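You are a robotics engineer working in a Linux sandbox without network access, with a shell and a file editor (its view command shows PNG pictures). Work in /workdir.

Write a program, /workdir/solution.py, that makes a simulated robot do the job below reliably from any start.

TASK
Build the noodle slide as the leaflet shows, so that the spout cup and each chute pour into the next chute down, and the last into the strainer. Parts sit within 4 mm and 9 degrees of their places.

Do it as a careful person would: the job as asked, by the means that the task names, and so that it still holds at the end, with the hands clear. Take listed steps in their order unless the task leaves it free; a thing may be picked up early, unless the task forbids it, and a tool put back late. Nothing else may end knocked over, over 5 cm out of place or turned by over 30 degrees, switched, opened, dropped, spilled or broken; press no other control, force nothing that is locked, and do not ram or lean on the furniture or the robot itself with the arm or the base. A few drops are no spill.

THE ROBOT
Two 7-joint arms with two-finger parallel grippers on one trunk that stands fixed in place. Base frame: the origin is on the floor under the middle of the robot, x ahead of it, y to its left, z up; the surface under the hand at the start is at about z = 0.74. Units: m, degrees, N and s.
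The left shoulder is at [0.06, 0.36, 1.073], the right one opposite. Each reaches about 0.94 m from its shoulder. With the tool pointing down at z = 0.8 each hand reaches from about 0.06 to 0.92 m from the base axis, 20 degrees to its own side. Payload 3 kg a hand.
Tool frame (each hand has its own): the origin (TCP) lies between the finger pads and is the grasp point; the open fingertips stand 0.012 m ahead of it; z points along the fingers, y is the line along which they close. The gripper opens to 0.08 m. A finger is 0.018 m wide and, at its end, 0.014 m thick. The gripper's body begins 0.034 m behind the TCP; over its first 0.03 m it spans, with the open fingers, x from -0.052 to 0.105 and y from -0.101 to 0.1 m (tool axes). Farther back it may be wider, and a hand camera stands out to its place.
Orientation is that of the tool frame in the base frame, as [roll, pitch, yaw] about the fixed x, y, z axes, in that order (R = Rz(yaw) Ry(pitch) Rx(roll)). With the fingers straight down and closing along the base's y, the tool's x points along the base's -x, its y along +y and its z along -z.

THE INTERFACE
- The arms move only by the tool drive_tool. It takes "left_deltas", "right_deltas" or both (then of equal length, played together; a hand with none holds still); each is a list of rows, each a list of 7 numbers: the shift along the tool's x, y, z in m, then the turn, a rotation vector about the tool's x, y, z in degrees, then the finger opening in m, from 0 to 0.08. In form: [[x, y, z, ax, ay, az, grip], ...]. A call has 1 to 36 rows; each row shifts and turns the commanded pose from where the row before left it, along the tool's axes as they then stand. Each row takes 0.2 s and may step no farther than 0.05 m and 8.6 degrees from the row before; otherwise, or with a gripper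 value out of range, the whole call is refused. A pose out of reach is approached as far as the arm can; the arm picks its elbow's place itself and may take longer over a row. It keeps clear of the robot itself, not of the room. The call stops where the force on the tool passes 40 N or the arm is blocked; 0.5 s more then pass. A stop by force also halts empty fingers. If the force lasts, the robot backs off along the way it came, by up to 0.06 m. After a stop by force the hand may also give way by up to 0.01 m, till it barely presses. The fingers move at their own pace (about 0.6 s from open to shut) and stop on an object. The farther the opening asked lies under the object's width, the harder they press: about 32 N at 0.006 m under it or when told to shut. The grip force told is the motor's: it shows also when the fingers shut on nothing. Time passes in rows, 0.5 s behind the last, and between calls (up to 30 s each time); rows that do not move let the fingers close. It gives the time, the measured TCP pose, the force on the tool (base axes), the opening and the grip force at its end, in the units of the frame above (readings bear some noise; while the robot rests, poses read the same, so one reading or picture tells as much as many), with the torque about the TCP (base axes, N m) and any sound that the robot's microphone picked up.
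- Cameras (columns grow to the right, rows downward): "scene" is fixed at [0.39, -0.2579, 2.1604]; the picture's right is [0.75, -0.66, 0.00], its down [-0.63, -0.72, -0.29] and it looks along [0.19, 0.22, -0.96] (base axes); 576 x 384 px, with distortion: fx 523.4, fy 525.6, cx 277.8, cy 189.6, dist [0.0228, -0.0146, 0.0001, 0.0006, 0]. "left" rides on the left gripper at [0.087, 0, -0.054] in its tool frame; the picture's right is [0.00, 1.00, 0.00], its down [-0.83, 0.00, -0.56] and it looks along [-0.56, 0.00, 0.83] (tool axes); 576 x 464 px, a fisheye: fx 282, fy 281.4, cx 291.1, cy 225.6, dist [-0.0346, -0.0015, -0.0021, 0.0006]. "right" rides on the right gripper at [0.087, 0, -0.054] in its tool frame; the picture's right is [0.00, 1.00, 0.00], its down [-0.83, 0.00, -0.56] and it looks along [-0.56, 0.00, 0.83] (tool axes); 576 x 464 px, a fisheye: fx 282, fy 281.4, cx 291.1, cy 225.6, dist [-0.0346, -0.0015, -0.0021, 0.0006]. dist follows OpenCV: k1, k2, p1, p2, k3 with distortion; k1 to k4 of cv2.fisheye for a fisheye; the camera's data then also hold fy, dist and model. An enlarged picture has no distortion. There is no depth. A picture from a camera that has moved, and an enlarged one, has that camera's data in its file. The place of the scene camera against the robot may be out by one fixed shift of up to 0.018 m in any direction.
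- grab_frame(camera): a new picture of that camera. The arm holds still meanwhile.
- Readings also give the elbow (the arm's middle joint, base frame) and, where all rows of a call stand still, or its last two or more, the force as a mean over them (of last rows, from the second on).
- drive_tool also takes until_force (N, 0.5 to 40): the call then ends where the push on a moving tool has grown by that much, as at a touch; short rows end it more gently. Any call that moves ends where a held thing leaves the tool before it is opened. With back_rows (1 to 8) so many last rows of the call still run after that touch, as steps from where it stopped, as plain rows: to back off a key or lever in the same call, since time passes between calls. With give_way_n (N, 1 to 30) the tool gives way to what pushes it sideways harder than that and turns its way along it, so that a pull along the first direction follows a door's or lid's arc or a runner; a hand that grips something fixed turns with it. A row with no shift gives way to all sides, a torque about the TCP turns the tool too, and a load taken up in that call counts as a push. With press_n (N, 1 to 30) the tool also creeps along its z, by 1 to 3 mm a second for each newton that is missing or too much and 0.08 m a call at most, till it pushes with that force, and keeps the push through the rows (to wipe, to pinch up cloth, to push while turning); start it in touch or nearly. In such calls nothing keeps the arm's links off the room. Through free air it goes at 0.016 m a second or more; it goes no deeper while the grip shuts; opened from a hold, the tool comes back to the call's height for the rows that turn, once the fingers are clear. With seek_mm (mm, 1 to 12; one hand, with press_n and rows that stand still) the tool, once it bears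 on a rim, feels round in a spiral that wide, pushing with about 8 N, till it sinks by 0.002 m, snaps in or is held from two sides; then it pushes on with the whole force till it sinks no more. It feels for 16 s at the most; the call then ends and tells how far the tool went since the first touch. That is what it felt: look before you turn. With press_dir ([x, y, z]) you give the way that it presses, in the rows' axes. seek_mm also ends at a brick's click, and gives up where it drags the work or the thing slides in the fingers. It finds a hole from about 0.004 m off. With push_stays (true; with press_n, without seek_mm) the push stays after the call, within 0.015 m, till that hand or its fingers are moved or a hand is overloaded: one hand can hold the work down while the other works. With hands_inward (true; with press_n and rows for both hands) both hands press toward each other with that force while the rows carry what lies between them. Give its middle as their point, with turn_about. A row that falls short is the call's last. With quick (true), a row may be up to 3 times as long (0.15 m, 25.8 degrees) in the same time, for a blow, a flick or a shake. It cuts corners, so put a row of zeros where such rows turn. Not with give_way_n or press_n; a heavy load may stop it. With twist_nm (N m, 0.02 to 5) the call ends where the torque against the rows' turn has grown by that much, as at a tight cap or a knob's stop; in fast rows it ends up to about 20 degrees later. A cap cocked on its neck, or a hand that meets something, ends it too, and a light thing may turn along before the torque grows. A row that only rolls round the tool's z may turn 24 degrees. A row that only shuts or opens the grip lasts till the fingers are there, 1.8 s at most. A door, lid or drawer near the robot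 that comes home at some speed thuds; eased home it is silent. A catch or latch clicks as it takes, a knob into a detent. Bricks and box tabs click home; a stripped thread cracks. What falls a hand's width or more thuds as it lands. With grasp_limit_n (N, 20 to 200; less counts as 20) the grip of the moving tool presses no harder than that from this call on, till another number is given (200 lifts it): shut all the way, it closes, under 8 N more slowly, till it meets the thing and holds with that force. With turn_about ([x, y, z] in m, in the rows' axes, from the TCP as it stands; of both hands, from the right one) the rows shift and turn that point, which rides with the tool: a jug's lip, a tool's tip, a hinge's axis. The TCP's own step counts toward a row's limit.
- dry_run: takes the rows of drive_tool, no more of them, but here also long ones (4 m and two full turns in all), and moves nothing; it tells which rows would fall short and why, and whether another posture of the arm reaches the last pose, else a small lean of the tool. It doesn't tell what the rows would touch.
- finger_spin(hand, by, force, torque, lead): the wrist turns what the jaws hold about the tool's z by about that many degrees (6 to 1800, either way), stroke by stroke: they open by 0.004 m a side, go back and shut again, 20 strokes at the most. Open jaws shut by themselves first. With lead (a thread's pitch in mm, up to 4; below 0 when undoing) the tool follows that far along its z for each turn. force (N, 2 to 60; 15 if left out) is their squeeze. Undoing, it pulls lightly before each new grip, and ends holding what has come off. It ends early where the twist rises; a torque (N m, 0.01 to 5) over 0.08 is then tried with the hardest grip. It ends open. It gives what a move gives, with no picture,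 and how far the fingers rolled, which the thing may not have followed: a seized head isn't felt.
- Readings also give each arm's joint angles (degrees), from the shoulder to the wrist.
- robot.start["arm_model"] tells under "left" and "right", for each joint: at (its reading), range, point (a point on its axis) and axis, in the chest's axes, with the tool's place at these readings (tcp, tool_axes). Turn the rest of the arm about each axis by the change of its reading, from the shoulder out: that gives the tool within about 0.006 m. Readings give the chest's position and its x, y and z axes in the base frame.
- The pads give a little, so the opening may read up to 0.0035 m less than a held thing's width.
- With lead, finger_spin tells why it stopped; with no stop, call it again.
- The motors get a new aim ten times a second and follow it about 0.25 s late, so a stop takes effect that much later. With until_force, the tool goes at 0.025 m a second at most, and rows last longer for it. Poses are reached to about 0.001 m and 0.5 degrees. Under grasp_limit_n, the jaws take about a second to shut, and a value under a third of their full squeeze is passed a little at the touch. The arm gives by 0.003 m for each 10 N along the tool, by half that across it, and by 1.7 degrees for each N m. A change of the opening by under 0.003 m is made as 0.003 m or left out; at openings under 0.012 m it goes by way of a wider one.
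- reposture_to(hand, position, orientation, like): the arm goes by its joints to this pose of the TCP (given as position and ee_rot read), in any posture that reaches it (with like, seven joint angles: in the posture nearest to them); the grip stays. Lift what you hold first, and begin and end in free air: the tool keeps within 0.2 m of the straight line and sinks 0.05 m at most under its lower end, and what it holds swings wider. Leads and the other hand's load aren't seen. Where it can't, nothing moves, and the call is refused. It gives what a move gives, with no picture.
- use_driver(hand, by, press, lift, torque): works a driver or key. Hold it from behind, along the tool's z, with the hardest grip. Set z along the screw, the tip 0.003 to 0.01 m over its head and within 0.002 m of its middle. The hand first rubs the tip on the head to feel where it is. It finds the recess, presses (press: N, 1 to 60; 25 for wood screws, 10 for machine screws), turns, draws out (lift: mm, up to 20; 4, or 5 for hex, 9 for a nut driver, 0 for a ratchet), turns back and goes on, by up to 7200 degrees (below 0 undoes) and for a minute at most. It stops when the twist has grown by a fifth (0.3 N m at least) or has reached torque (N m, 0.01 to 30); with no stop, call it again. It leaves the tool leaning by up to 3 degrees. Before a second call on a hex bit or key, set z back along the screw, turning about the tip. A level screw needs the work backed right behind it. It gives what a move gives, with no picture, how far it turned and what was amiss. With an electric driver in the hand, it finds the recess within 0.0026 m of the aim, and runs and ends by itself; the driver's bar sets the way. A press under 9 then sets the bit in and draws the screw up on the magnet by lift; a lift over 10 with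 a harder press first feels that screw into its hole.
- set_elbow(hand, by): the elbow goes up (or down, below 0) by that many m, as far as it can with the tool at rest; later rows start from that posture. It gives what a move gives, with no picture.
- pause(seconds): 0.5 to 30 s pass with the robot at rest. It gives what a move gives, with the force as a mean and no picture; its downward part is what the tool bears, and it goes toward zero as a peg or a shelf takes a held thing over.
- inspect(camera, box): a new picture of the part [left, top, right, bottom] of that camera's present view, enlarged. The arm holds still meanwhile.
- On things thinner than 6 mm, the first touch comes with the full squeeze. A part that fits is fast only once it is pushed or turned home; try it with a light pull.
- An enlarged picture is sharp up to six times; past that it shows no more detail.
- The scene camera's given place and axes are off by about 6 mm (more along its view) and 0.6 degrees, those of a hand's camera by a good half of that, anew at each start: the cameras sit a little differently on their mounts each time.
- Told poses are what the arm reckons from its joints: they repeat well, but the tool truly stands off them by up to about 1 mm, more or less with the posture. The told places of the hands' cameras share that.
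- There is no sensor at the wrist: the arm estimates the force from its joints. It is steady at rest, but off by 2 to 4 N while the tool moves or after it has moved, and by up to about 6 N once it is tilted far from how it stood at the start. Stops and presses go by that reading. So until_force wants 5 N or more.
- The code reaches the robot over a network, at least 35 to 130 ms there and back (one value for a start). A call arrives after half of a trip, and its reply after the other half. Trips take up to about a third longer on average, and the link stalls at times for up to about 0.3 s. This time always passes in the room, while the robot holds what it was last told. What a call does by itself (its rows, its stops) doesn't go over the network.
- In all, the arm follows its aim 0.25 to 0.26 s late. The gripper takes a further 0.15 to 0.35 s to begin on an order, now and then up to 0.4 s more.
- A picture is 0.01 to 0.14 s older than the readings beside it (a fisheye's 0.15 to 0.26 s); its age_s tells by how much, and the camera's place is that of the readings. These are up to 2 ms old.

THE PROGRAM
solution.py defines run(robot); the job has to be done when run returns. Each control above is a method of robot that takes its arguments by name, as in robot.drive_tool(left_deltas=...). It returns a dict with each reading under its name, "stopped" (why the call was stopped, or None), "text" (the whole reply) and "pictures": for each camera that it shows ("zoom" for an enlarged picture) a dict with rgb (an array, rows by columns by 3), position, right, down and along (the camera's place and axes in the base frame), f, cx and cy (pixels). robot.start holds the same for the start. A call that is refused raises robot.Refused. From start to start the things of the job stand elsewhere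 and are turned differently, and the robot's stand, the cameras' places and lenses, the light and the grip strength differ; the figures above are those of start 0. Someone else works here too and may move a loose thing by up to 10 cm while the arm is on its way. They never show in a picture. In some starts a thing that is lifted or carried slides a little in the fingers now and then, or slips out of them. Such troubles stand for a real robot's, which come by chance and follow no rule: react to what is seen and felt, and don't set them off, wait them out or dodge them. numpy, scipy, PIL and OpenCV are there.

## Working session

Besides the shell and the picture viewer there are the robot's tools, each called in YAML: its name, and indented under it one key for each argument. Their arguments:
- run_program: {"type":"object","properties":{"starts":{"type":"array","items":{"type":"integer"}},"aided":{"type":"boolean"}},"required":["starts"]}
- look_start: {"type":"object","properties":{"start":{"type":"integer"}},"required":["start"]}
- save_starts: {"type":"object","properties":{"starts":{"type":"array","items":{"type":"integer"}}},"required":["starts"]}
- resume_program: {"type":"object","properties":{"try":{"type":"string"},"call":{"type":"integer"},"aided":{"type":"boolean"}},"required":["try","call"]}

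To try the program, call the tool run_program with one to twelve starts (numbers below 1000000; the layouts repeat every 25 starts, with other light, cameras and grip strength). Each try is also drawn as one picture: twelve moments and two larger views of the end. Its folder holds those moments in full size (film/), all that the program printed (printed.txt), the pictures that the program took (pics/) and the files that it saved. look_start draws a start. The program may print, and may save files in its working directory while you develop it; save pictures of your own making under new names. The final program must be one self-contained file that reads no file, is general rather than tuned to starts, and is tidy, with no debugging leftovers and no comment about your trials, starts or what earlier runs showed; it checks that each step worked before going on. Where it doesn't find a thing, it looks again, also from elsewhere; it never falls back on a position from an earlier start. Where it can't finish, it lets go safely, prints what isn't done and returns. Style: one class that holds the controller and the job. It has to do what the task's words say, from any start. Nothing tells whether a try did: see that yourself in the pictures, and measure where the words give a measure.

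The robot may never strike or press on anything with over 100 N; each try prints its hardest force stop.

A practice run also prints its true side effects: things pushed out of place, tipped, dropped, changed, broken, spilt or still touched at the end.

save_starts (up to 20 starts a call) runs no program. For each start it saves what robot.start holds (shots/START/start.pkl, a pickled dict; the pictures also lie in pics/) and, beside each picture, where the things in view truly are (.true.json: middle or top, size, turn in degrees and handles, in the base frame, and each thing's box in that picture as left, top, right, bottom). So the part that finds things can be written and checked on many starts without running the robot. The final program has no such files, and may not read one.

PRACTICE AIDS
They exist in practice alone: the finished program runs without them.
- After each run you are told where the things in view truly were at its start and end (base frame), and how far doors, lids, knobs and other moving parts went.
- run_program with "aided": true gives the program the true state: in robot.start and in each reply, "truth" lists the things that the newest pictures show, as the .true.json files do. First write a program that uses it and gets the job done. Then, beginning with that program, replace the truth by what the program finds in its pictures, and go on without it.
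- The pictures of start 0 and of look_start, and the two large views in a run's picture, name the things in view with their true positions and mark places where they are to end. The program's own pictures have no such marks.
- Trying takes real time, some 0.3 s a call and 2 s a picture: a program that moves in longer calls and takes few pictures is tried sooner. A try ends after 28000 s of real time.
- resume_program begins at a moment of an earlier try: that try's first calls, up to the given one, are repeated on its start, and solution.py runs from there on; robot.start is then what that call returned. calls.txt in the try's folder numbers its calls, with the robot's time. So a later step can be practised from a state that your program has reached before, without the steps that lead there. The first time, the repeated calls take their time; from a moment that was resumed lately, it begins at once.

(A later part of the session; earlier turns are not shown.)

View /workdir/v/a.png

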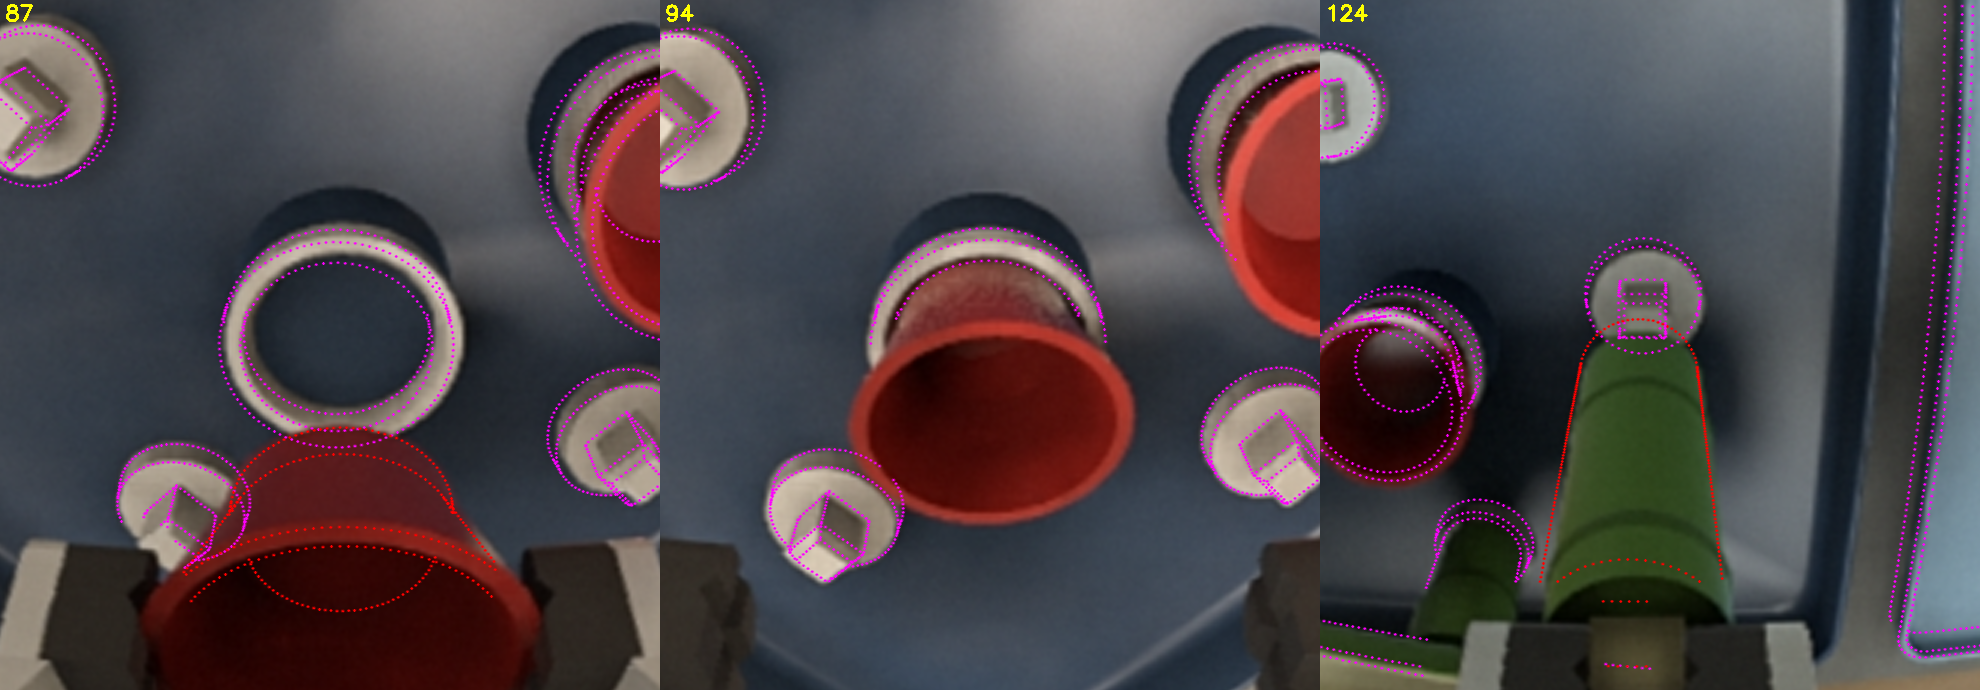

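```bash
cd /workdir; ls; wc -l src/*.py dev_tail.py; cat mk.sh; cat src/00_head.py src/10_geometry.py src/20_kit.py
```

```text
X1.pkl
X2.pkl
body.py
colours.py
dev_tail.py
devlib.py
dims.py
fit1.py
fit2.py
lib0.py
mk.sh
montage.py
pics
runs
shots
showstore.py
solution.py
src
src_old
start0
t1.py
t2.py
t3.py
t4.py
t5.py
t6.py
tools.py
tplan.py
truths.py
v
vw.py
   24 src/00_head.py
  236 src/10_geometry.py
  127 src/20_kit.py
  155 src/30_arm.py
  313 src/40_vision.py
  471 src/50_job.py
   92 dev_tail.py
 1418 total
#!/bin/bash
cd /workdir
if [ "$1" = final ]; then cat src/*.py > solution.py; else cat src/*.py dev_tail.py $2 > solution.py; fi
python3 -c "import ast;ast.parse(open('/workdir/solution.py').read())" && wc -l solution.py
"""Builds the noodle slide with two arms, in the order of its leaflet.

Every thing is a model made of a few solids. The hand cameras find each model by its colours
and measure it by its edges; the same solids keep the hands clear of whatever stands about.
Lengths are in m and angles in degrees, except in the models, which are given in mm.
"""
from functools import lru_cache
from itertools import islice
from types import SimpleNamespace as Record

import cv2
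import numpy as np
from scipy.optimize import least_squares
from scipy.spatial.transform import Rotation

MM = 0.001
UP = np.array([0.0, 0.0, 1.0])
HANDS = ("right", "left")
TABLE_HEIGHT = 0.74
TRAY_FLOOR = 3.7 * MM
WIDE_OPEN = 0.08
AZIMUTH_STEP = 15


# ---------------------------------------------------------------- poses

def pose(place=(0, 0, 0), turn=(0, 0, 0)):
    """4 x 4 poses from places and rotation vectors in degrees; either may be a stack."""
    place, turn = np.broadcast_arrays(np.array(place, float), np.array(turn, float))
    out = np.tile(np.eye(4), place.shape[:-1] + (1, 1))
    matrices = Rotation.from_rotvec(np.radians(turn).reshape(-1, 3)).as_matrix()
    out[..., :3, :3] = matrices.reshape(place.shape + (3,))
    out[..., :3, 3] = place
    return out


def upright(place=(0, 0, 0), yaw=0.0):
    return pose(place, np.multiply.outer(yaw, UP))


def pointing(place=(0, 0, 0), yaw=0.0, tilt=0.0):
    """A tool pose: fingers down, then leaned away from the camera's side, then turned."""
    return upright(place, yaw) @ pose(turn=np.multiply.outer(180.0 - np.array(tilt), [0, 1, 0]))


def raised(at, height):
    return pose(np.multiply.outer(height, UP)) @ at


def nudged(at, steps):
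    """The pose after steps of a shift and a turn each, in its own axes."""
    return at @ pose(steps[..., :3], steps[..., 3:])


def inverse(at):
    return np.linalg.inv(at)


def apply(at, points):
    return np.asarray(points, float) @ at[..., :3, :3].swapaxes(-1, -2) + at[..., None, :3, 3]


def place_of(at):
    return at[..., :3, 3]


def yaw_of(at):
    return np.degrees(np.arctan2(at[..., 1, 0], at[..., 0, 0]))


def lean_of(at):
    return np.degrees(np.arccos(np.clip(at[..., 2, 2], -1, 1)))


def turn_of(at):
    return np.degrees(Rotation.from_matrix(at[..., :3, :3]).as_rotvec())


def step_between(first, second):
    """The step that nudges the first pose to the second."""
    way = inverse(first) @ second
    return np.concatenate([place_of(way), turn_of(way)], -1)


def wrap(angle, period=360.0):
    return (angle + period / 2) % period - period / 2


def length(vectors):
    return np.sqrt(np.sum(np.square(vectors), axis=-1))


def unit(vectors):
    return vectors / (length(vectors)[..., None] + 1e-12)


def dot(first, second):
    return np.sum(first * second, axis=-1)


def spread_evenly(weights, count):
    """Indices of so many items, each drawn by its weight."""
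    total = np.cumsum(weights)
    return np.searchsorted(total, (np.arange(count) + 0.5) / count * total[-1])


# ---------------------------------------------------------------- solids

def solid(outline, colour=None, place=(0, 0, 0), turn=(0, 0, 0), form="round", core=(0, 0), drawn=True):
    """A body swept round its z axis from an outline of (radius, height) pairs, all in mm.

    The colour is one name, or one for each side of the outline. The form is "round",
    "half" (only y <= 0 is there) or "square". A core stretches the body by that much to
    both sides along x and y. The edges of a drawn body are sharp enough to measure by.
    """
    outline, core = np.array(outline, float) * MM, np.array(core, float) * MM
    reach = core + outline[:, 0].max()
    return Record(
        outline=outline, form=form, core=core, drawn=drawn, pose=pose(np.array(place) * MM, turn),
        colours=colour if isinstance(colour, tuple) else (colour,) * len(outline),
        low=np.array([-reach[0], -reach[1], outline[:, 1].min()]),
        high=np.array([reach[0], 0.0 if form == "half" else reach[1], outline[:, 1].max()]))


def block(low, high, colour=None, turn=(0, 0, 0)):
    """A box between two corners in mm, turned about its middle."""
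    middle, half = np.add(high, low) / 2, np.subtract(high, low) / 2
    side = half[:2].min()
    outline = [(0, -half[2]), (side, -half[2]), (side, half[2]), (0, half[2])]
    return solid(outline, colour, middle, turn, "square", half[:2] - side)


def sides(outline):
    return zip(outline, np.roll(outline, -1, 0))


def ring(body, radius, height, spacing):
    """Evenly spaced points and their tangents on one ring of a solid."""
    if body.form == "half":
        angle = np.linspace(-np.pi, 0, 33)
        line = radius * np.stack([np.cos(angle), np.sin(angle)], 1)
    elif body.form == "square" or radius <= 0:
        line = np.array([(1, 1), (-1, 1), (-1, -1), (1, -1), (1, 1)]) * (body.core + radius)
    else:
        angle = (np.arange(65) + 0.5) * np.pi / 32
        circle = np.stack([np.cos(angle), np.sin(angle)], 1)
        line = radius * circle + np.sign(circle) * body.core
    return along_line(np.column_stack([line, np.full(len(line), height)]), spacing)


def along_line(line, spacing):
    pieces = np.diff(line, axis=0)
    ends = np.cumsum(length(pieces))
    count = int(ends[-1] / spacing + 0.5)
    way = (np.arange(count) + 0.5) * ends[-1] / max(count, 1)
    piece = np.searchsorted(ends, way)
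    tangents = unit(pieces)[piece]
    return line[piece + 1] - tangents * (ends[piece] - way)[:, None], tangents


def surface(solids, spacing):
    """Points on the solids, with their normals and colours."""
    points, normals, colours = [], [], []
    for body in solids:
        outline = body.outline.copy()
        outline[outline[:, 0] == 0, 0] = -body.core.min()
        for (first, second), colour in zip(sides(outline), body.colours):
            rows = int(np.ceil(length(second - first) / spacing))
            out, up = unit(second - first)[::-1] * [1, -1]
            for share in (np.arange(rows) + 0.5) / rows:
                on, tangents = ring(body, *(first + share * (second - first)), spacing)
                points.append(apply(body.pose, on))
                normals.append((out * np.cross(tangents, UP) + up * UP) @ body.pose[:3, :3].T)
                colours += [colour or ""] * len(on)
    return np.concatenate(points), np.concatenate(normals), np.array(colours)


def upright_lines(body, first, second, eye):
    """The lines between two rings that show as edges: corners, cut lips and silhouettes."""
    angles, stretch = [], 1.0
    if body.form == "square" and first[0] and second[0]:
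        angles, stretch = list(np.radians([45, 135, 225, 315])), 2 ** 0.5
    elif body.form == "half" and (first[0] or second[0]):
        angles = [0.0, np.pi]
    if body.form != "square" and first[0] and second[0] and second[1] > first[1] and not body.core.any():
        radius = first[0] + (second[0] - first[0]) * (eye[2] - first[1]) / (second[1] - first[1])
        if abs(radius) < length(eye[:2]):
            grazing = np.arctan2(eye[1], eye[0]) + np.array([-1, 1]) * np.arccos(radius / length(eye[:2]))
            angles += [angle for angle in grazing if body.form == "round" or np.sin(angle) < 0]
    ways = [stretch * np.array([np.cos(angle), np.sin(angle)]) for angle in angles]
    return [np.array([[*(way * radius + np.sign(way) * body.core), height] for radius, height in (first, second)])
            for way in ways]


def edges(solids, eye, spacing):
    """Points and tangents on the drawn solids' edges, as seen from the eye."""
    points, tangents = [], []
    for body in solids:
        seen_from = apply(inverse(body.pose), eye)[0]
        for first, second in sides(body.outline) if body.drawn else ():
            pieces = [ring(body, *first, spacing)] if first[0] else []
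            pieces += [along_line(line, spacing) for line in upright_lines(body, first, second, seen_from)]
            points += [apply(body.pose, on) for on, _ in pieces]
            tangents += [along @ body.pose[:3, :3].T for _, along in pieces]
    return np.concatenate(points), np.concatenate(tangents)


def solid_distance(body, points):
    """Signed distance to a solid from points in its own frame."""
    flat = np.maximum(np.abs(points[:, :2]) - body.core, 0)
    radius = flat.max(1) if body.form == "square" else length(flat)
    nearest, inside = np.full(len(points), np.inf), np.zeros(len(points), bool)
    closed = np.where((body.outline == 0) & [True, False], -1.0, body.outline)
    for (r0, z0), (r1, z1) in sides(closed):
        dr, dz, wr, wz = r1 - r0, z1 - z0, radius - r0, points[:, 2] - z0
        share = np.clip((wr * dr + wz * dz) / (dr * dr + dz * dz), 0, 1)
        nearest = np.minimum(nearest, (wr - share * dr) ** 2 + (wz - share * dz) ** 2)
        if dz:
            inside ^= ((wz < 0) != (wz < dz)) & (wr < wz * dr / dz)
    distance = np.sqrt(nearest) * np.where(inside, -1, 1)
    return np.maximum(distance, points[:, 1]) if body.form == "half" else distance


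def placed(solids, at):
    """The solids, each with the pose that takes base points into its own frame."""
    return [(body, inverse(at @ body.pose)) for body in solids]


def touches(balls, bodies):
    """Whether any of the balls (x, y, z, radius) cuts one of the placed solids."""
    low, high = (balls[:, :3] - balls[:, 3:]).min(0), (balls[:, :3] + balls[:, 3:]).max(0)
    for body, into in bodies:
        middle = (np.add(body.low, body.high) / 2 - place_of(into)) @ into[:3, :3]
        half = (body.high - body.low) / 2 @ np.abs(into[:3, :3])
        if (middle + half < low).any() or (middle - half > high).any():
            continue
        near = balls[(np.abs(balls[:, :3] - middle) < half + balls[:, 3:]).all(1)]
        if len(near) and (solid_distance(body, apply(into, near[:, :3])) < near[:, 3]).any():
            return True
    return False


def hidden(points, eye, bodies):
    """Which points the placed solids hide from the eye."""
    out = np.zeros(len(points), bool)
    rays, distance = unit(eye - points), length(eye - points)
    for body, into in bodies:
        start, ray = apply(into, points), rays @ into[:3, :3].T + 1e-9
        to_low, to_high = (body.low - start) / ray, (body.high - start) / ray
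        enter = np.maximum(np.minimum(to_low, to_high).max(1), 1.0 * MM)
        leave = np.minimum(np.maximum(to_low, to_high).min(1), distance)
        cut = np.flatnonzero((leave > enter) & ~out)
        if len(cut):
            chord = (leave - enter)[cut]
            steps = np.linspace(0, 1, int(np.clip(chord.max() / (1.5 * MM), 3, 40)))
            along = enter[cut, None] + chord[:, None] * steps
            samples = start[cut, None] + along[..., None] * ray[cut, None]
            depth = solid_distance(body, samples.reshape(-1, 3)).reshape(along.shape)
            out[cut] = depth.min(1) < -0.3 * MM
    return out


# ---------------------------------------------------------------- the kit

WIGGLE = (0, 4, 8, -4, -8)


def cylinder(radius, low, high, colour=None, **more):
    return solid([(0, low), (radius, low), (radius, high), (0, high)], colour, **more)


def hoop(inner, outer, low, high, colour, **more):
    return solid([(inner, low), (outer, low), (outer, high), (inner, high)], colour, **more)


def peg(place, colour):
    return solid([(0, 0), (6, 0), (6, 12), (4.5, 15), (0, 15)], colour, place, form="square")


def gutter(outline, colours, height, slope):
    """A half pipe that falls along +x."""
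    lying = pose(turn=(0, slope, 0)) @ pose(turn=(0, 0, 90)) @ pose(turn=(90, 0, 0))
    return solid(outline, colours, (0, 0, height), turn_of(lying), "half")


def bowl(foot, foot_height, outer, inner, height, colour):
    wall = outer - inner
    outline = [(0, 0), (foot, 0), (foot, foot_height), (outer, height), (inner, height),
               (foot - wall, foot_height), (0, foot_height)]
    return [solid(outline, colour)]


def tray(size, colour):
    outline = [(0, 0), (12, 0), (12, 14), (9, 14), (9, 3.7), (0, 3.7)]
    return [solid(outline, colour, core=np.array(size) / 2 - 12)]


def hold(tips, width, period=AZIMUTH_STEP, cost=0.0, along=0):
    """How fingers take a part: with their tips at this height and so far along its x, closing along y or periods on."""
    return Record(tips=np.array([along, 0, tips]) * MM, width=width * MM, period=period, cost=cost)


def kind(solids, period, twists=(0,), depth=0.0, marked=False, holds=()):
    """A kind of thing.

    It looks the same again after a turn by its period (0: any turn); of a marked kind only the last solid shows
    the turn. It sinks into its seat by its depth, at one of its twists.
    """
    return Record(solids=solids, period=period, twists=twists, depth=depth, marked=marked, holds=holds)


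def pillar(height):
    solids = [cylinder(12.7, 0, height, "green"), peg((0, 0, height), "cream")]
    return kind(solids, period=90, twists=WIGGLE, depth=15 * MM, marked=True,
                holds=[hold(height + 2, 12, 90), hold(height - 19, 25.5, cost=2.0)])


PEGS = {"pump": (-110.1, 3.5), "shortest pillar": (38.2, -74.6), "short pillar": (89.7, 8.6),
        "tall pillar": (4.4, 66.0), "tallest pillar": (-105.5, 65.4)}
PILLARS = {"shortest pillar": 35, "short pillar": 84, "tall pillar": 133, "tallest pillar": 170}
STRAINER_RING = (-57.8, -64.2)
DISH_RINGS = ((-38.2, 11.9), (25.8, -3.8))
BASIN_HALF = np.array([150.0, 110.0])

BASIN = [solid([(0, 0), (15, 0), (15, 32), (12, 32), (12, 6), (0, 6)], "navy", core=BASIN_HALF - 15, drawn=False),
         hoop(25.1, 28.8, 6, 12.2, "white", place=(*STRAINER_RING, 0)),
         *(solid([(0, 6), (15.9, 6), (15.2, 12.2), (0, 12.2)], "white", (*spot, 0)) for spot in PEGS.values()),
         *(peg((*spot, 12.2), "white") for spot in PEGS.values()),
         *(hoop(17.3, 21.1, 24.2, 30.2, "white", place=(*spot, 0)) for spot in DISH_RINGS),
         *(cylinder(21.1, 6, 24.2, "navy", place=(*spot, 0), drawn=False) for spot in DISH_RINGS)]

KINDS = {
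    "basin": kind(BASIN, period=360),
    "blue tray": kind(tray((300, 220), "blue"), period=180),
    "cream tray": kind(tray((230, 300), "cream"), period=180),
    "leaflet": kind([block((-2, -210, -8), (2, 210, 274), "paper", (0, 20, 0))], period=360),
    **{name: pillar(height) for name, height in PILLARS.items()},
    "chute": kind(
        [gutter([(0, -75.5), (23, -75.5), (23, 75), (20, 75), (20, -72.2), (0, -72.2)],
                       ("cream", "green", "cream", "cream", "cream", "cream"), 43, 8),
                cylinder(15.2, 0, 19, "green", drawn=False)],
        period=360, twists=WIGGLE, depth=15 * MM,
        holds=[hold(30 - 0.14 * along, 46, 180, abs(along) / 15, along) for along in range(-45, 46, 15)]),
    "spout cup": kind(
        [solid([(0, 0), (17, 0), (17, 17), (27, 17), (27, 62), (24, 62), (24, 24), (0, 24)], "green"),
                gutter([(6.1, 27), (8, 27), (8, 52.7), (6.1, 52.7)], ("cream", "green", "cream", "cream"), 41.6, 7)],
        period=360, twists=WIGGLE, depth=15 * MM, marked=True, holds=[hold(44, 54)]),
    "strainer": kind(bowl(22.5, 7.5, 31, 28.4, 40.2, "yellow"), period=0, depth=6 * MM,
                       holds=[hold(28, 62)]),
    "dish": kind(bowl(15, 5.7, 21.6, 19.1, 26.8, "red"), period=0, depth=6 * MM, holds=[hold(14, 43)]),
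    "pump": kind(
        [solid([(0, 0), (22.1, 0), (22.1, 46), (22.4, 51.2), (0, 51.2)], "white"),
                cylinder(6.8, 51.2, 54.6, "red")],
        period=0, twists=range(0, 91, 5), depth=15 * MM, holds=[hold(28, 44.5)]),
    "lid": kind(
        [solid([(0, 0), (23, 0), (23, 6.8), (28, 6.8), (28, 10.7), (0, 10.7)], "cream"),
                solid([(0, 10.7), (6.7, 10.7), (7.7, 24.2), (0, 24.2)], "green")],
        period=0, depth=7 * MM, holds=[hold(12.7, 15)]),
}


def seat(spot, height, yaw=0.0):
    return upright(np.array([*spot, height]) * MM, yaw)


def on_pillar(name, yaw, above=0.0):
    return seat(PEGS[name], 12 + PILLARS[name] + above, yaw)


# The leaflet's steps: which kind of part goes where, in the basin's frame.
STEPS = [
    ("pump", seat(PEGS["pump"], 12)),
    ("strainer", seat(STRAINER_RING, 6)),
    ("dish", seat(DISH_RINGS[0], 24)),
    ("dish", seat(DISH_RINGS[1], 24)),
    ("shortest pillar", seat(PEGS["shortest pillar"], 12)),
    ("chute", on_pillar("shortest pillar", 180)),
    ("short pillar", seat(PEGS["short pillar"], 12)),
    ("chute", on_pillar("short pillar", -90)),
    ("tall pillar", seat(PEGS["tall pillar"], 12)),
    ("chute", on_pillar("tall pillar", 0)),
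    ("tallest pillar", seat(PEGS["tallest pillar"], 12)),
    ("spout cup", on_pillar("tallest pillar", 0)),
    ("lid", on_pillar("tallest pillar", 0, above=55.2)),
]
FURNISHINGS = ["blue tray", "cream tray", "leaflet"]
TABLE = placed([block((450, -1000, -60), (1400, 1000, 0))], upright(TABLE_HEIGHT * UP))
```

```bash
cd /workdir; cat src/30_arm.py src/40_vision.py
```

```text
# ---------------------------------------------------------------- the arms

UPPER_ARM, FOREARM, ELBOW_OFFSET, WRIST_OFFSET, HAND_LENGTH = 0.316, 0.384, 0.0825, 0.088, 0.207
FINGER_BALL = 2 * MM
CAMERA = pose((0.0866, 0, -0.054), (0, -34.2, 0))


def balls_over(solids, spacing):
    """Balls (x, y, z, radius) that cover the solids' surface."""
    points = surface(solids, spacing)[0]
    return np.column_stack([points, np.full(len(points), spacing / 2)])


def balls_along(start, end, radius, count):
    return np.column_stack([np.linspace(start, end, count), np.full(count, radius)])


def moved(balls, poses):
    """The balls at each of the poses, in one list."""
    points = apply(poses, balls[:, :3]).reshape(-1, 3)
    return np.column_stack([points, np.resize(balls[:, 3], len(points))])


FINGER = balls_over([block((-9, 0, -8), (9, 14.5, 12)), block((-9, 2, -16), (9, 20, -8)),
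                     block((-10, 4, -34), (10, 26, -16))], 2 * FINGER_BALL)
PALM = np.vstack([
    balls_over([block((-18, -101, -60), (18, 101, -35)), block((-29, -101, -110), (29, 101, -60))], 9 * MM),
    balls_over([block((-52, -18, -81), (-29, 18, -45)), block((81, -12, -78), (105, 12, -54), turn=(0, -34, 0))],
               6 * MM),
    balls_along((0.03, 0, -0.094), (0.083, 0, -0.075), 0.012, 7),
    balls_along((0, 0, -0.135), (0, 0, -0.27), 0.05, 6),
    balls_along((0, 0.04, -0.13), (0, 0.07, -0.13), 0.028, 3)])


def fingers(opening):
    finger = FINGER + [0, opening / 2, 0, 0]
    return np.vstack([finger, finger * [1, -1, 1, 1]])


def angle_about(axis, first, second):
    return np.degrees(np.arctan2(dot(np.cross(first, second), axis), dot(first, second)))


def posture(shoulder, tools):
    """The arm with its elbow up at these tool poses: joint angles, wrist and elbow."""
    upper, lower = np.hypot(UPPER_ARM, ELBOW_OFFSET), np.hypot(FOREARM, ELBOW_OFFSET)
    along = tools[..., :3, 2]
    flange = place_of(tools) - HAND_LENGTH * along - shoulder
    forearm = unit(unit(flange) - 0.6 * UP)
    for _ in range(8):
        offset = unit(forearm - dot(forearm, along)[..., None] * along)
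        wrist = flange - WRIST_OFFSET * offset
        span, outward = length(wrist), unit(wrist * [1, 1, 0])
        rise = np.arcsin(wrist[..., 2] / span)
        lift = rise + np.arccos(np.clip((upper ** 2 + span ** 2 - lower ** 2) / (2 * upper * span), -1, 1))
        drop = rise - np.arccos(np.clip((lower ** 2 + span ** 2 - upper ** 2) / (2 * lower * span), -1, 1))
        upper_slope = lift + np.arctan2(ELBOW_OFFSET, UPPER_ARM)
        lower_slope = drop - np.arctan2(ELBOW_OFFSET, FOREARM)
        forearm = np.cos(lower_slope)[..., None] * outward + np.sin(lower_slope)[..., None] * UP
    side = -np.sign(shoulder[1])
    joints = np.stack([
        side * np.degrees(np.arctan2(outward[..., 1], outward[..., 0])),
        90 - np.degrees(upper_slope),
        np.zeros_like(span),
        np.degrees(upper_slope - lower_slope),
        side * angle_about(forearm, np.cross(UP, outward), unit(np.cross(forearm, along))),
        np.degrees(np.arccos(np.clip(dot(forearm, along), -1, 1))),
        wrap(side * angle_about(along, -offset, tools[..., :3, 0]) + 45) - 45], -1)
    elbow = upper * (np.cos(lift)[..., None] * outward + np.sin(lift)[..., None] * UP)
    return Record(joints=joints, wrist=shoulder + wrist, elbow=shoulder + elbow)


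def strain(joints):
    """How awkward the joint angles are: 0 at ease, infinite where they aren't safely in reach."""
    easy = np.array([(-80, 80), (-70, 75), (-1, 1), (65, 155), (-60, 60), (30, 140), (-150, 70)])
    limit = np.array([(-150, 150), (-90, 92), (-2, 2), (38, 168), (-130, 130), (11, 168), (-200, 110)])
    share = ((joints[..., None] - easy) / (limit - easy)).max(-1).clip(0)
    return np.where(share.max(-1) > 1, np.inf, share ** 2 @ [1, 1, 1, 6, 2, 3, 1.5])


def arm_balls(arm):
    share = np.linspace(0, 1, 8)[:, None, None]
    points = (arm.wrist + share * (arm.elbow - arm.wrist)).reshape(-1, 3)
    return np.column_stack([points, np.full(len(points), 0.07)])


def is_free(shoulder, tools, balls, margin, bodies):
    """Whether the arm reaches the tool poses, with the balls that ride on the tool clear of the bodies by the margin."""
    arm = posture(shoulder, tools)
    return (np.isfinite(strain(arm.joints)).all()
            and not touches(np.vstack([moved(balls + [0, 0, 0, margin], tools), arm_balls(arm)]), bodies + TABLE))


def glide(shoulder, start, end, stride=0.047):
    """Tool poses on the way from start to end; the hand turns about the upright the way that its wrist allows."""
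    ends = np.array([start, end])
    joints = posture(shoulder, ends).joints
    wrist_turn = -np.sign(shoulder[1]) * np.diff(joints[:, 0] - joints[:, 6])[0]
    headings = np.degrees(np.arctan2(ends[:, 1, 1], ends[:, 0, 1]))
    spin = wrist_turn + wrap(headings[1] - headings[0] - wrist_turn)
    swing, shift = turn_of(upright(yaw=-spin) @ end @ inverse(start)), place_of(end) - place_of(start)
    count = int(max(length(shift), np.radians(abs(spin) + length(swing)) * 0.33) / stride) + 1
    shares = np.arange(1, count + 1) / count
    poses = upright(yaw=spin * shares) @ pose(turn=np.outer(shares, swing)) @ start
    poses[:, :3, 3] = place_of(start) + np.outer(shares, shift)
    return poses


def drawn_in(shoulder, at, radius, height):
    """The tool pose at no less than this height, and no farther out from the shoulder than the radius."""
    out = (place_of(at) - shoulder) * [1, 1, 0]
    return pose(-unit(out) * max(length(out) - radius, 0) + UP * max(height - at[2, 3], 0)) @ at


def route(shoulder, start, goal, balls, bodies):
    """Corners of a free way to the goal: up, across and down, as low as may be. None if there is none."""
    for height in np.arange(min(start[2, 3], goal[2, 3]), 1.3, 0.025):
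        for radius in (1.0, 0.76, 0.64):
            corners = [start, *(drawn_in(shoulder, at, radius, height) for at in (start, goal)), goal]
            if all(is_free(shoulder, glide(shoulder, *corners[leg:leg + 2], 0.015), balls, margin, bodies)
                   for leg, margin in ((1, 12 * MM), (0, 1 * MM), (2, 1 * MM))):
                return [at for before, at in zip(corners, corners[1:-1]) if not np.allclose(at, before)] + [goal]
    return None


def laden(name, grip):
    """Balls over a hand that holds a part, in the tool's frame."""
    return np.vstack([PALM, fingers(grip.width), moved(outline_balls(name), inverse(grip.tool))])


@lru_cache(maxsize=None)
def outline_balls(name):
    return balls_over(KINDS[name].solids, 5 * MM)


@lru_cache(maxsize=None)
def grips_of(name):
    """All ways to grip a kind: the tool's pose in its frame, its width there, the opening to come by, and a cost."""
    grips, own = [], placed(KINDS[name].solids, pose())
    for way in KINDS[name].holds:
        for tilt in range(-50, 51, 10):
            rise = 12 * MM * np.cos(np.radians(tilt)) + 9 * MM * np.sin(np.radians(abs(tilt)))
            cost = way.cost + (tilt / (25 if tilt > 0 else 45)) ** 2
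            for tool in pointing(way.tips + rise * UP, np.arange(0, 360, way.period), tilt):
                if not touches(moved(PALM, tool), own):
                    grips += [Record(tool=tool, width=way.width, opening=way.width + 2 * gap, cost=cost + extra)
                              for gap, extra in ((9 * MM, 0), (4 * MM, 2))]
    return grips


def fitting_turns(name, at):
    """The poses in which a kind fits the same place."""
    return at @ upright(yaw=np.arange(0, 360, KINDS[name].period or AZIMUTH_STEP))


# ---------------------------------------------------------------- pictures

COLOURS = ("dark", "red", "green", "yellow", "navy", "blue", "paper", "cream", "white")
SLANTS = 6


def ramp(value, low, high):
    return np.clip((value - low) / (high - low), 0, 1)


def white_of(rgb):
    """The logarithm of white's red, green and blue, by the gripper's grey body at the picture's foot."""
    return np.log(np.median(rgb[425:455, 200:380].reshape(-1, 3), 0) + 8.0) + [0.32, 0.37, 0.42]


def colour_maps(rgb, white):
    """How well each pixel matches each colour."""
    logs = np.log(cv2.GaussianBlur(rgb.astype(np.float32), (0, 0), 0.7) + 8) - white.astype(np.float32)
    warm, cool, light = logs[..., 0] - logs[..., 1], logs[..., 2] - logs[..., 1], logs.mean(-1)
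    plain = ramp(abs(warm - 0.02), 0.14, 0.07)
    grey = plain * ramp(abs(cool - 0.01), 0.15, 0.07)
    maps = {
        "dark": ramp(light, -0.7, -1.4),
        "red": ramp(warm + cool, 0.15, 0.45),
        "green": ramp(warm, -0.02, -0.12) * ramp(cool, -0.15, -0.35),
        "yellow": ramp(warm, 0.03, 0.1) * ramp(warm + cool, -0.12, -0.28),
        "navy": ramp(cool - warm, 0.12, 0.28) * ramp(light, -0.35, -0.6),
        "blue": ramp(cool - warm, 0.07, 0.17) * ramp(light, -0.8, -0.5),
        "paper": grey * ramp(light, -0.4, -0.15),
        "cream": plain * ramp(cool, -0.03, -0.1) * ramp(cool, -0.65, -0.45) * ramp(light, -1.3, -0.7),
        "white": grey * ramp(light, -0.9, -0.3)}
    return [maps[name] for name in COLOURS]


def gradients(rgb):
    """The picture's slopes to the right and downward, as shares of the brightness about."""
    smooth = cv2.GaussianBlur(rgb.astype(np.float32), (0, 0), 0.9)
    about = 8 * (cv2.GaussianBlur(smooth.mean(-1), (0, 0), 6)[..., None] * 0.5 + 90)
    return cv2.Sobel(smooth, -1, 1, 0) / about, cv2.Sobel(smooth, -1, 0, 1) / about


def edge_maps(right, down):
    """Thin edges, sorted by the slant of their normals."""
    angle = 0.5 * np.arctan2(2 * dot(right, down), dot(right, right) - dot(down, down))
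    strength = np.sqrt(dot(right, right) + dot(down, down))
    rows, columns = np.indices(angle.shape, np.float32)
    beside = [cv2.remap(strength, columns + way * np.cos(angle), rows + way * np.sin(angle), cv2.INTER_LINEAR)
              for way in (-1, 1)]
    thin = ramp(strength, 0.012, 0.045) * (strength >= np.maximum(*beside))
    return [thin * ramp(abs(wrap(np.degrees(angle) - slant * 180 / SLANTS, 180)), 35, 20) for slant in range(SLANTS)]


def blurred(view, blur):
    """The colour maps, then the edge maps, as rows of pixels, spread by about so many pixels."""
    spread = 2.0 ** int(np.clip(np.round(np.log2(max(blur, 1))), 0, 3))
    if spread not in view.spread:
        maps = [cv2.GaussianBlur(each, (0, 0), 0.6 * spread) for each in view.colours]
        maps += [np.minimum(cv2.GaussianBlur(each, (0, 0), spread) * spread * 2.5, 1) for each in view.edges]
        view.spread[spread] = (np.reshape(maps, (len(maps), -1)) * 255).astype(np.uint8)
    return view.spread[spread]


def project(view, points, poses):
    """Columns and rows in a fisheye picture of a thing's points, for each of its poses."""
    into = (inverse(view.camera) @ poses)[..., :3, :].astype(np.float32)
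    local = into.reshape(-1, 4) @ np.vstack([points.T, np.ones(len(points))]).astype(np.float32)
    x, y, z = np.moveaxis(local.reshape(*into.shape[:-1], len(points)), -2, 0)
    aside = np.sqrt(x * x + y * y + 1e-12)
    angle = np.arctan2(aside, z)
    square, lens = angle * angle, view.lens
    scale = angle * (1 + square * (lens.k[0] + square * (lens.k[1] + square * (lens.k[2] + square * lens.k[3])))) / aside
    return x * scale * lens.fx + lens.cx, y * scale * lens.fy + lens.cy


def pixels(view, columns, rows):
    """Flat indices of these pixels; the picture's border stands for all beyond it."""
    height, width = view.free.shape
    return (np.clip(rows + 0.5, 0, height - 1).astype(np.int32) * width
            + np.clip(columns + 0.5, 0, width - 1).astype(np.int32))


def in_sight(view, points, at):
    return view.free.ravel()[pixels(view, *project(view, points, at))]


def lens_circle(lens, shape):
    free = np.zeros(shape, np.uint8)
    cv2.circle(free, (int(lens.cx), int(lens.cy)), int(lens.fx), 1, -1)
    free[:3], free[-3:], free[:, :3], free[:, -3:] = 0, 0, 0, 0
    return free.astype(bool)


def without(view, balls):
    """The view less the pixels that the balls cover."""
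    free = view.free.astype(np.uint8)
    distance = length(balls[:, :3] - place_of(view.camera))
    shown = distance > 4 * balls[:, 3]
    radii = view.lens.fx * balls[shown, 3] / distance[shown] * 1.3
    for column, row, radius in zip(*project(view, balls[shown, :3], pose()), radii):
        cv2.circle(free, (int(column), int(row)), int(radius) + 1, 0, -1)
    return Record(**{**vars(view), "free": free.astype(bool)})


# ---------------------------------------------------------------- matching models to pictures

@lru_cache(maxsize=None)
def model(name, mark=False):
    """A kind's solids with samples of their surface; with mark, only the solid that shows its turn."""
    solids = KINDS[name].solids[-1:] if mark else KINDS[name].solids
    rough = surface(solids, 4 * MM)[0]
    size = length(np.ptp(rough, axis=0))
    points, normals, colours = surface(solids, float(np.clip(size / 60, 1.0 * MM, 4 * MM)))
    return Record(solids=solids, own=placed(KINDS[name].solids, pose()), size=size, points=points, normals=normals,
                  colours=colours, palette=sorted(set(colours)), middle=(rough.min(0) + rough.max(0)) / 2)


def sketch(shape, eye, per_colour, spacing):
    """What an eye in a model's frame sees of it: coloured points, and points on edges with tangents."""
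    facing = dot(shape.normals, unit(eye - shape.points)).clip(0)
    patches, areas = [], []
    for colour in shape.palette:
        weights = facing * (shape.colours == colour) + 1e-12
        points = shape.points[spread_evenly(weights, 2 * per_colour)]
        shown = ~hidden(points, eye, shape.own)
        patches.append(points[spread_evenly(shown + 1e-9, per_colour)])
        areas.append(weights.sum() * shown.mean())
    points, tangents = edges(shape.solids, eye, spacing)
    shown = (length(np.cross(tangents, unit(points - eye))) > 0.3) & ~hidden(points, eye, shape.own)
    say = np.diag(ramp(np.array(areas) / (sum(areas) + 1.0), 0.0, 0.03))
    return Record(patches=np.vstack(patches), says=np.repeat(say, per_colour, 0), points=points[shown],
                  tangents=tangents[shown],
                  channels=np.repeat([COLOURS.index(colour) for colour in shape.palette], per_colour))


@lru_cache(maxsize=None)
def stock_sketch(name, mark, azimuth, elevation):
    shape = model(name, mark)
    eye = shape.middle + apply(upright(yaw=azimuth) @ pose(turn=(0, -elevation, 0)), [0.3, 0, 0])[0]
    drawn = sketch(shape, eye, 24, shape.size / 35)
    every = slice(None, None, len(drawn.points) // 110 + 1)
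    drawn.points, drawn.tangents = drawn.points[every], drawn.tangents[every]
    return drawn


def edge_normals(view, drawn, poses):
    """Where a sketch's edge points show, and the angles of their normals there."""
    columns, rows = project(view, drawn.points, poses)
    next_columns, next_rows = project(view, drawn.points + 0.5 * MM * drawn.tangents, poses)
    return columns, rows, np.arctan2(next_columns - columns, rows - next_rows)


def evidence(view, drawn, poses, blur, with_edges=True):
    """For each pose, what the view shows of a sketch's colours and edges, and what it could show."""
    maps, free = blurred(view, blur), view.free.ravel()
    out = np.zeros((2, len(poses), drawn.says.shape[1] + 1))
    at = pixels(view, *project(view, drawn.patches, poses))
    out[:, :, :-1] = (maps[drawn.channels, at] * free[at]) @ drawn.says / 255, free[at] @ drawn.says
    if with_edges:
        columns, rows, angles = edge_normals(view, drawn, poses)
        at, slants = pixels(view, columns, rows), np.round(angles / np.pi * SLANTS).astype(int) % SLANTS
        out[:, :, -1] = (maps[len(COLOURS) + slants, at] * free[at]).sum(1) / 255, free[at].sum(1)
    return out


def likeness(found):
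    """From 0 to 1, the agreement in colours times that in edges; what is hardly seen counts little."""
    means = (found[0] + 1.2) / (found[1] + 6)
    return np.exp(np.log(means[:, :-1]).mean(1)) * means[:, -1]


def rough_likeness(name, poses, views, vagueness, mark=False, with_edges=True):
    """The likeness of a kind at many poses, by stock sketches and with edges spread by the vagueness."""
    shape = model(name, mark)
    found = np.zeros((2, len(poses), len(shape.palette) + 1))
    for view in views:
        way = np.einsum("ni,nij->nj", place_of(view.camera) - place_of(poses), poses[:, :3, :3]) - shape.middle
        azimuth = np.round(np.degrees(np.arctan2(way[:, 1], way[:, 0])) / 15) * 15
        elevation = np.round(np.degrees(np.arcsin(unit(way)[:, 2])) / 15) * 15
        sides_seen, which = np.unique(azimuth + 1j * elevation, return_inverse=True)
        blur = vagueness * view.lens.fx / np.median(length(way))
        for index, side in enumerate(sides_seen):
            chosen = np.flatnonzero(which == index)
            drawn = stock_sketch(name, mark, side.real, side.imag)
            found[:, chosen] += evidence(view, drawn, poses[chosen], blur, with_edges)
    return likeness(found)


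def settle(name, pivots, inner, views, play, tries):
    """The likest place near each pivot, by a random search that narrows. The kind stands at inner from its pivot."""
    chance = np.random.default_rng(0)
    lever = length(apply(inner, model(name).middle)[0]) + model(name).size / 4
    vagueness, shrink = max(*play[:3], np.radians(min(play[3:].max(), 10)) * lever / 2), 1.0
    while True:
        steps = chance.normal(size=(len(pivots), tries, 6)) * play * shrink
        steps[:, 0] = 0
        tried = nudged(pivots[:, None], steps)
        scores = rough_likeness(name, tried.reshape(-1, 4, 4) @ inner, views, 0.6 * vagueness * shrink)
        scores = scores.reshape(-1, tries)
        pivots = tried[np.arange(len(pivots)), scores.argmax(1)]
        shrink *= 0.7
        if vagueness * shrink < 0.6 * MM:
            return pivots, scores.max(1)


def exact_sketch(name, at, view, others, mark=False):
    """A kind's sketch for one view, less what the hand and the other things hide."""
    shape, eye = model(name, mark), place_of(view.camera)
    own_eye = apply(inverse(at), eye)[0]
    scale = view.lens.fx / length(own_eye - shape.middle)
    drawn = sketch(shape, own_eye, 60, min(2.2 / scale, shape.size / 25))
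    shown = [in_sight(view, points, at) & ~hidden(apply(at, points), eye, others)
             for points in (drawn.patches, drawn.points)]
    return Record(patches=drawn.patches, channels=drawn.channels, says=drawn.says * shown[0][:, None],
                  points=drawn.points[shown[1]], tangents=drawn.tangents[shown[1]], view=view, scale=scale,
                  share=shown[1].sum() / max(len(shown[1]), 1))


def edge_misses(drawn, at, reach):
    """For a sketch's edge points: where they are, the way across them, and how far that way an edge shows."""
    view, points = drawn.view, apply(at, drawn.points)
    across = unit(np.cross(drawn.tangents @ at[:3, :3].T, points - place_of(view.camera)))
    steps = np.linspace(-reach, reach, 17)
    lines = [np.float32(here[:, None] + (there - here)[:, None] * steps / reach)
             for here, there in zip(project(view, points, pose()), project(view, points + reach * across, pose()))]
    right, down = (cv2.remap(slope, *lines, cv2.INTER_LINEAR) for slope in view.gradients)
    angles = edge_normals(view, drawn, at)[2][:, None, None]
    strength = length(right * np.cos(angles) + down * np.sin(angles))
    askew = length(down * np.cos(angles) - right * np.sin(angles))
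    before, middle, after = strength[:, :-2], strength[:, 1:-1], strength[:, 2:]
    peaks = (middle > before) & (middle >= after) & (middle > 0.015) & (askew[:, 1:-1] < 0.5 * middle)
    best = np.argmax(peaks * np.sqrt(middle) * np.exp(-2 * (steps[1:-1] / reach) ** 2), 1)
    before, middle, after, found = (values[np.arange(len(best)), best] for values in (before, middle, after, peaks))
    miss = steps[best + 1] + 0.5 * (before - after) / (before - 2 * middle + after - 1e-9) * (steps[1] - steps[0])
    weight = np.minimum(middle / 0.06, 1) / (1 + (2.5 * miss / reach) ** 2) ** 2
    return points[found], across[found], miss[found], weight[found]


def sharpen(sketches, pivot, inner, expected, play):
    """The pivot that lays the sketches' edges on the views', held to the expected one by its play, and its doubt.

    Blur and shade make a thing look a little larger or smaller, so each view may swell it by a fraction of a mm.
    """
    stiffness = np.diag(play ** -2.0)
    for reach in (4.0, 3.0, 3.0, 2.2, 2.2, 2.2):
        normal, pull = stiffness.copy(), stiffness @ step_between(pivot, expected)
        for drawn in sketches:
            points, across, miss, weight = edge_misses(drawn, pivot @ inner, reach / drawn.scale)
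            if len(points) > 5:
                points, across = apply(inverse(pivot), points), across @ pivot[:3, :3]
                swell = dot(across, points - points.mean(0))
                rows = np.column_stack([across, np.radians(np.cross(points, across)), miss, unit(swell) * len(swell) ** 0.5])
                sums = rows.T * weight * (drawn.scale / 1.2) ** 2 @ rows
                sums -= np.outer(sums[7], sums[7]) / (sums[7, 7] + (0.4 * MM) ** -2)
                normal += sums[:6, :6]
                pull += sums[:6, 6]
        pivot = nudged(pivot, np.linalg.solve(normal, pull))
    return pivot, np.linalg.inv(normal)


def measure(name, expected, views, others, play, pivot=None):
    """A kind's pose near an expected one, its doubt, its likeness and how much of it the best view shows.

    The play, in mm and degrees, tells how far it may have shifted along and turned about the pivot's axes.
    """
    pivot = upright(place_of(expected)) if pivot is None else pivot
    inner, play = inverse(pivot) @ expected, np.multiply(play, [MM, MM, MM, 1, 1, 1])
    rough = settle(name, pivot[None], inner, views, play * 0.7, 150)[0][0]
    sketches = [exact_sketch(name, rough @ inner, view, others) for view in views]
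    fine, doubt = sharpen([drawn for drawn in sketches if len(drawn.points)], rough, inner, pivot, play)
    found = sum(evidence(drawn.view, drawn, (fine @ inner)[None], 1) for drawn in sketches)
    return Record(pose=fine @ inner, doubt=doubt, likeness=likeness(found)[0], found=found[:, 0],
                  share=max(drawn.share for drawn in sketches))


def turned_by_mark(name, at, views):
    """The pose turned about its own axis to where the kind's mark shows best."""
    turned = at @ upright(yaw=np.arange(-0.5, 0.5, 1 / 120) * KINDS[name].period)
    return turned[np.argmax(rough_likeness(name, turned, views, 1.2 * MM, mark=True))]


def near_its_colour(name, spots, views):
    """Which spots have the kind's rarest colour close by, in most of the views that show them."""
    shape = model(name)
    channel = min(COLOURS.index(colour) for colour in shape.palette)
    middles = spots + shape.middle * UP
    votes, voters = np.zeros((2, len(spots)))
    for view in views:
        gaps = cv2.distanceTransform(np.uint8((view.colours[channel] < 0.6) | ~view.free), cv2.DIST_L2, 3).ravel()
        at = pixels(view, *project(view, middles, pose()))
        shown = view.free.ravel()[at]
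        votes += shown & (gaps[at] / view.lens.fx * length(middles - place_of(view.camera)) < 0.03)
        voters += shown
    return votes > 0.45 * voters


def search(name, poses, step, views):
    """Of many poses on a grid, the few that settle into the best likeness."""
    poses = poses[near_its_colour(name, place_of(poses), views)]
    if not len(poses):
        return []
    match = rough_likeness(name, poses, views, 0.6 * step, with_edges=False)
    poses = poses[np.argsort(-match)[:4000]]
    match = rough_likeness(name, poses, views, 0.6 * step)
    extent = apply(poses, np.array([[-1, 0, 0], [1, 0, 0]]) * model(name).size / 3 * (KINDS[name].period > 90))
    seeds = []
    while len(seeds) < 25 and match.max() > 0:
        seeds.append(poses[np.argmax(match)])
        match[length(extent - extent[np.argmax(match)]).max(1) < 2.5 * step] = 0
    play = np.array([step, step, 1 * MM, 0, 0, np.degrees(2.5 * step / model(name).size)]) * 0.7
    seeds, match = settle(name, np.array(seeds), pose(), views, play, 30)
    return seeds[np.argsort(-match)[:3]]
```

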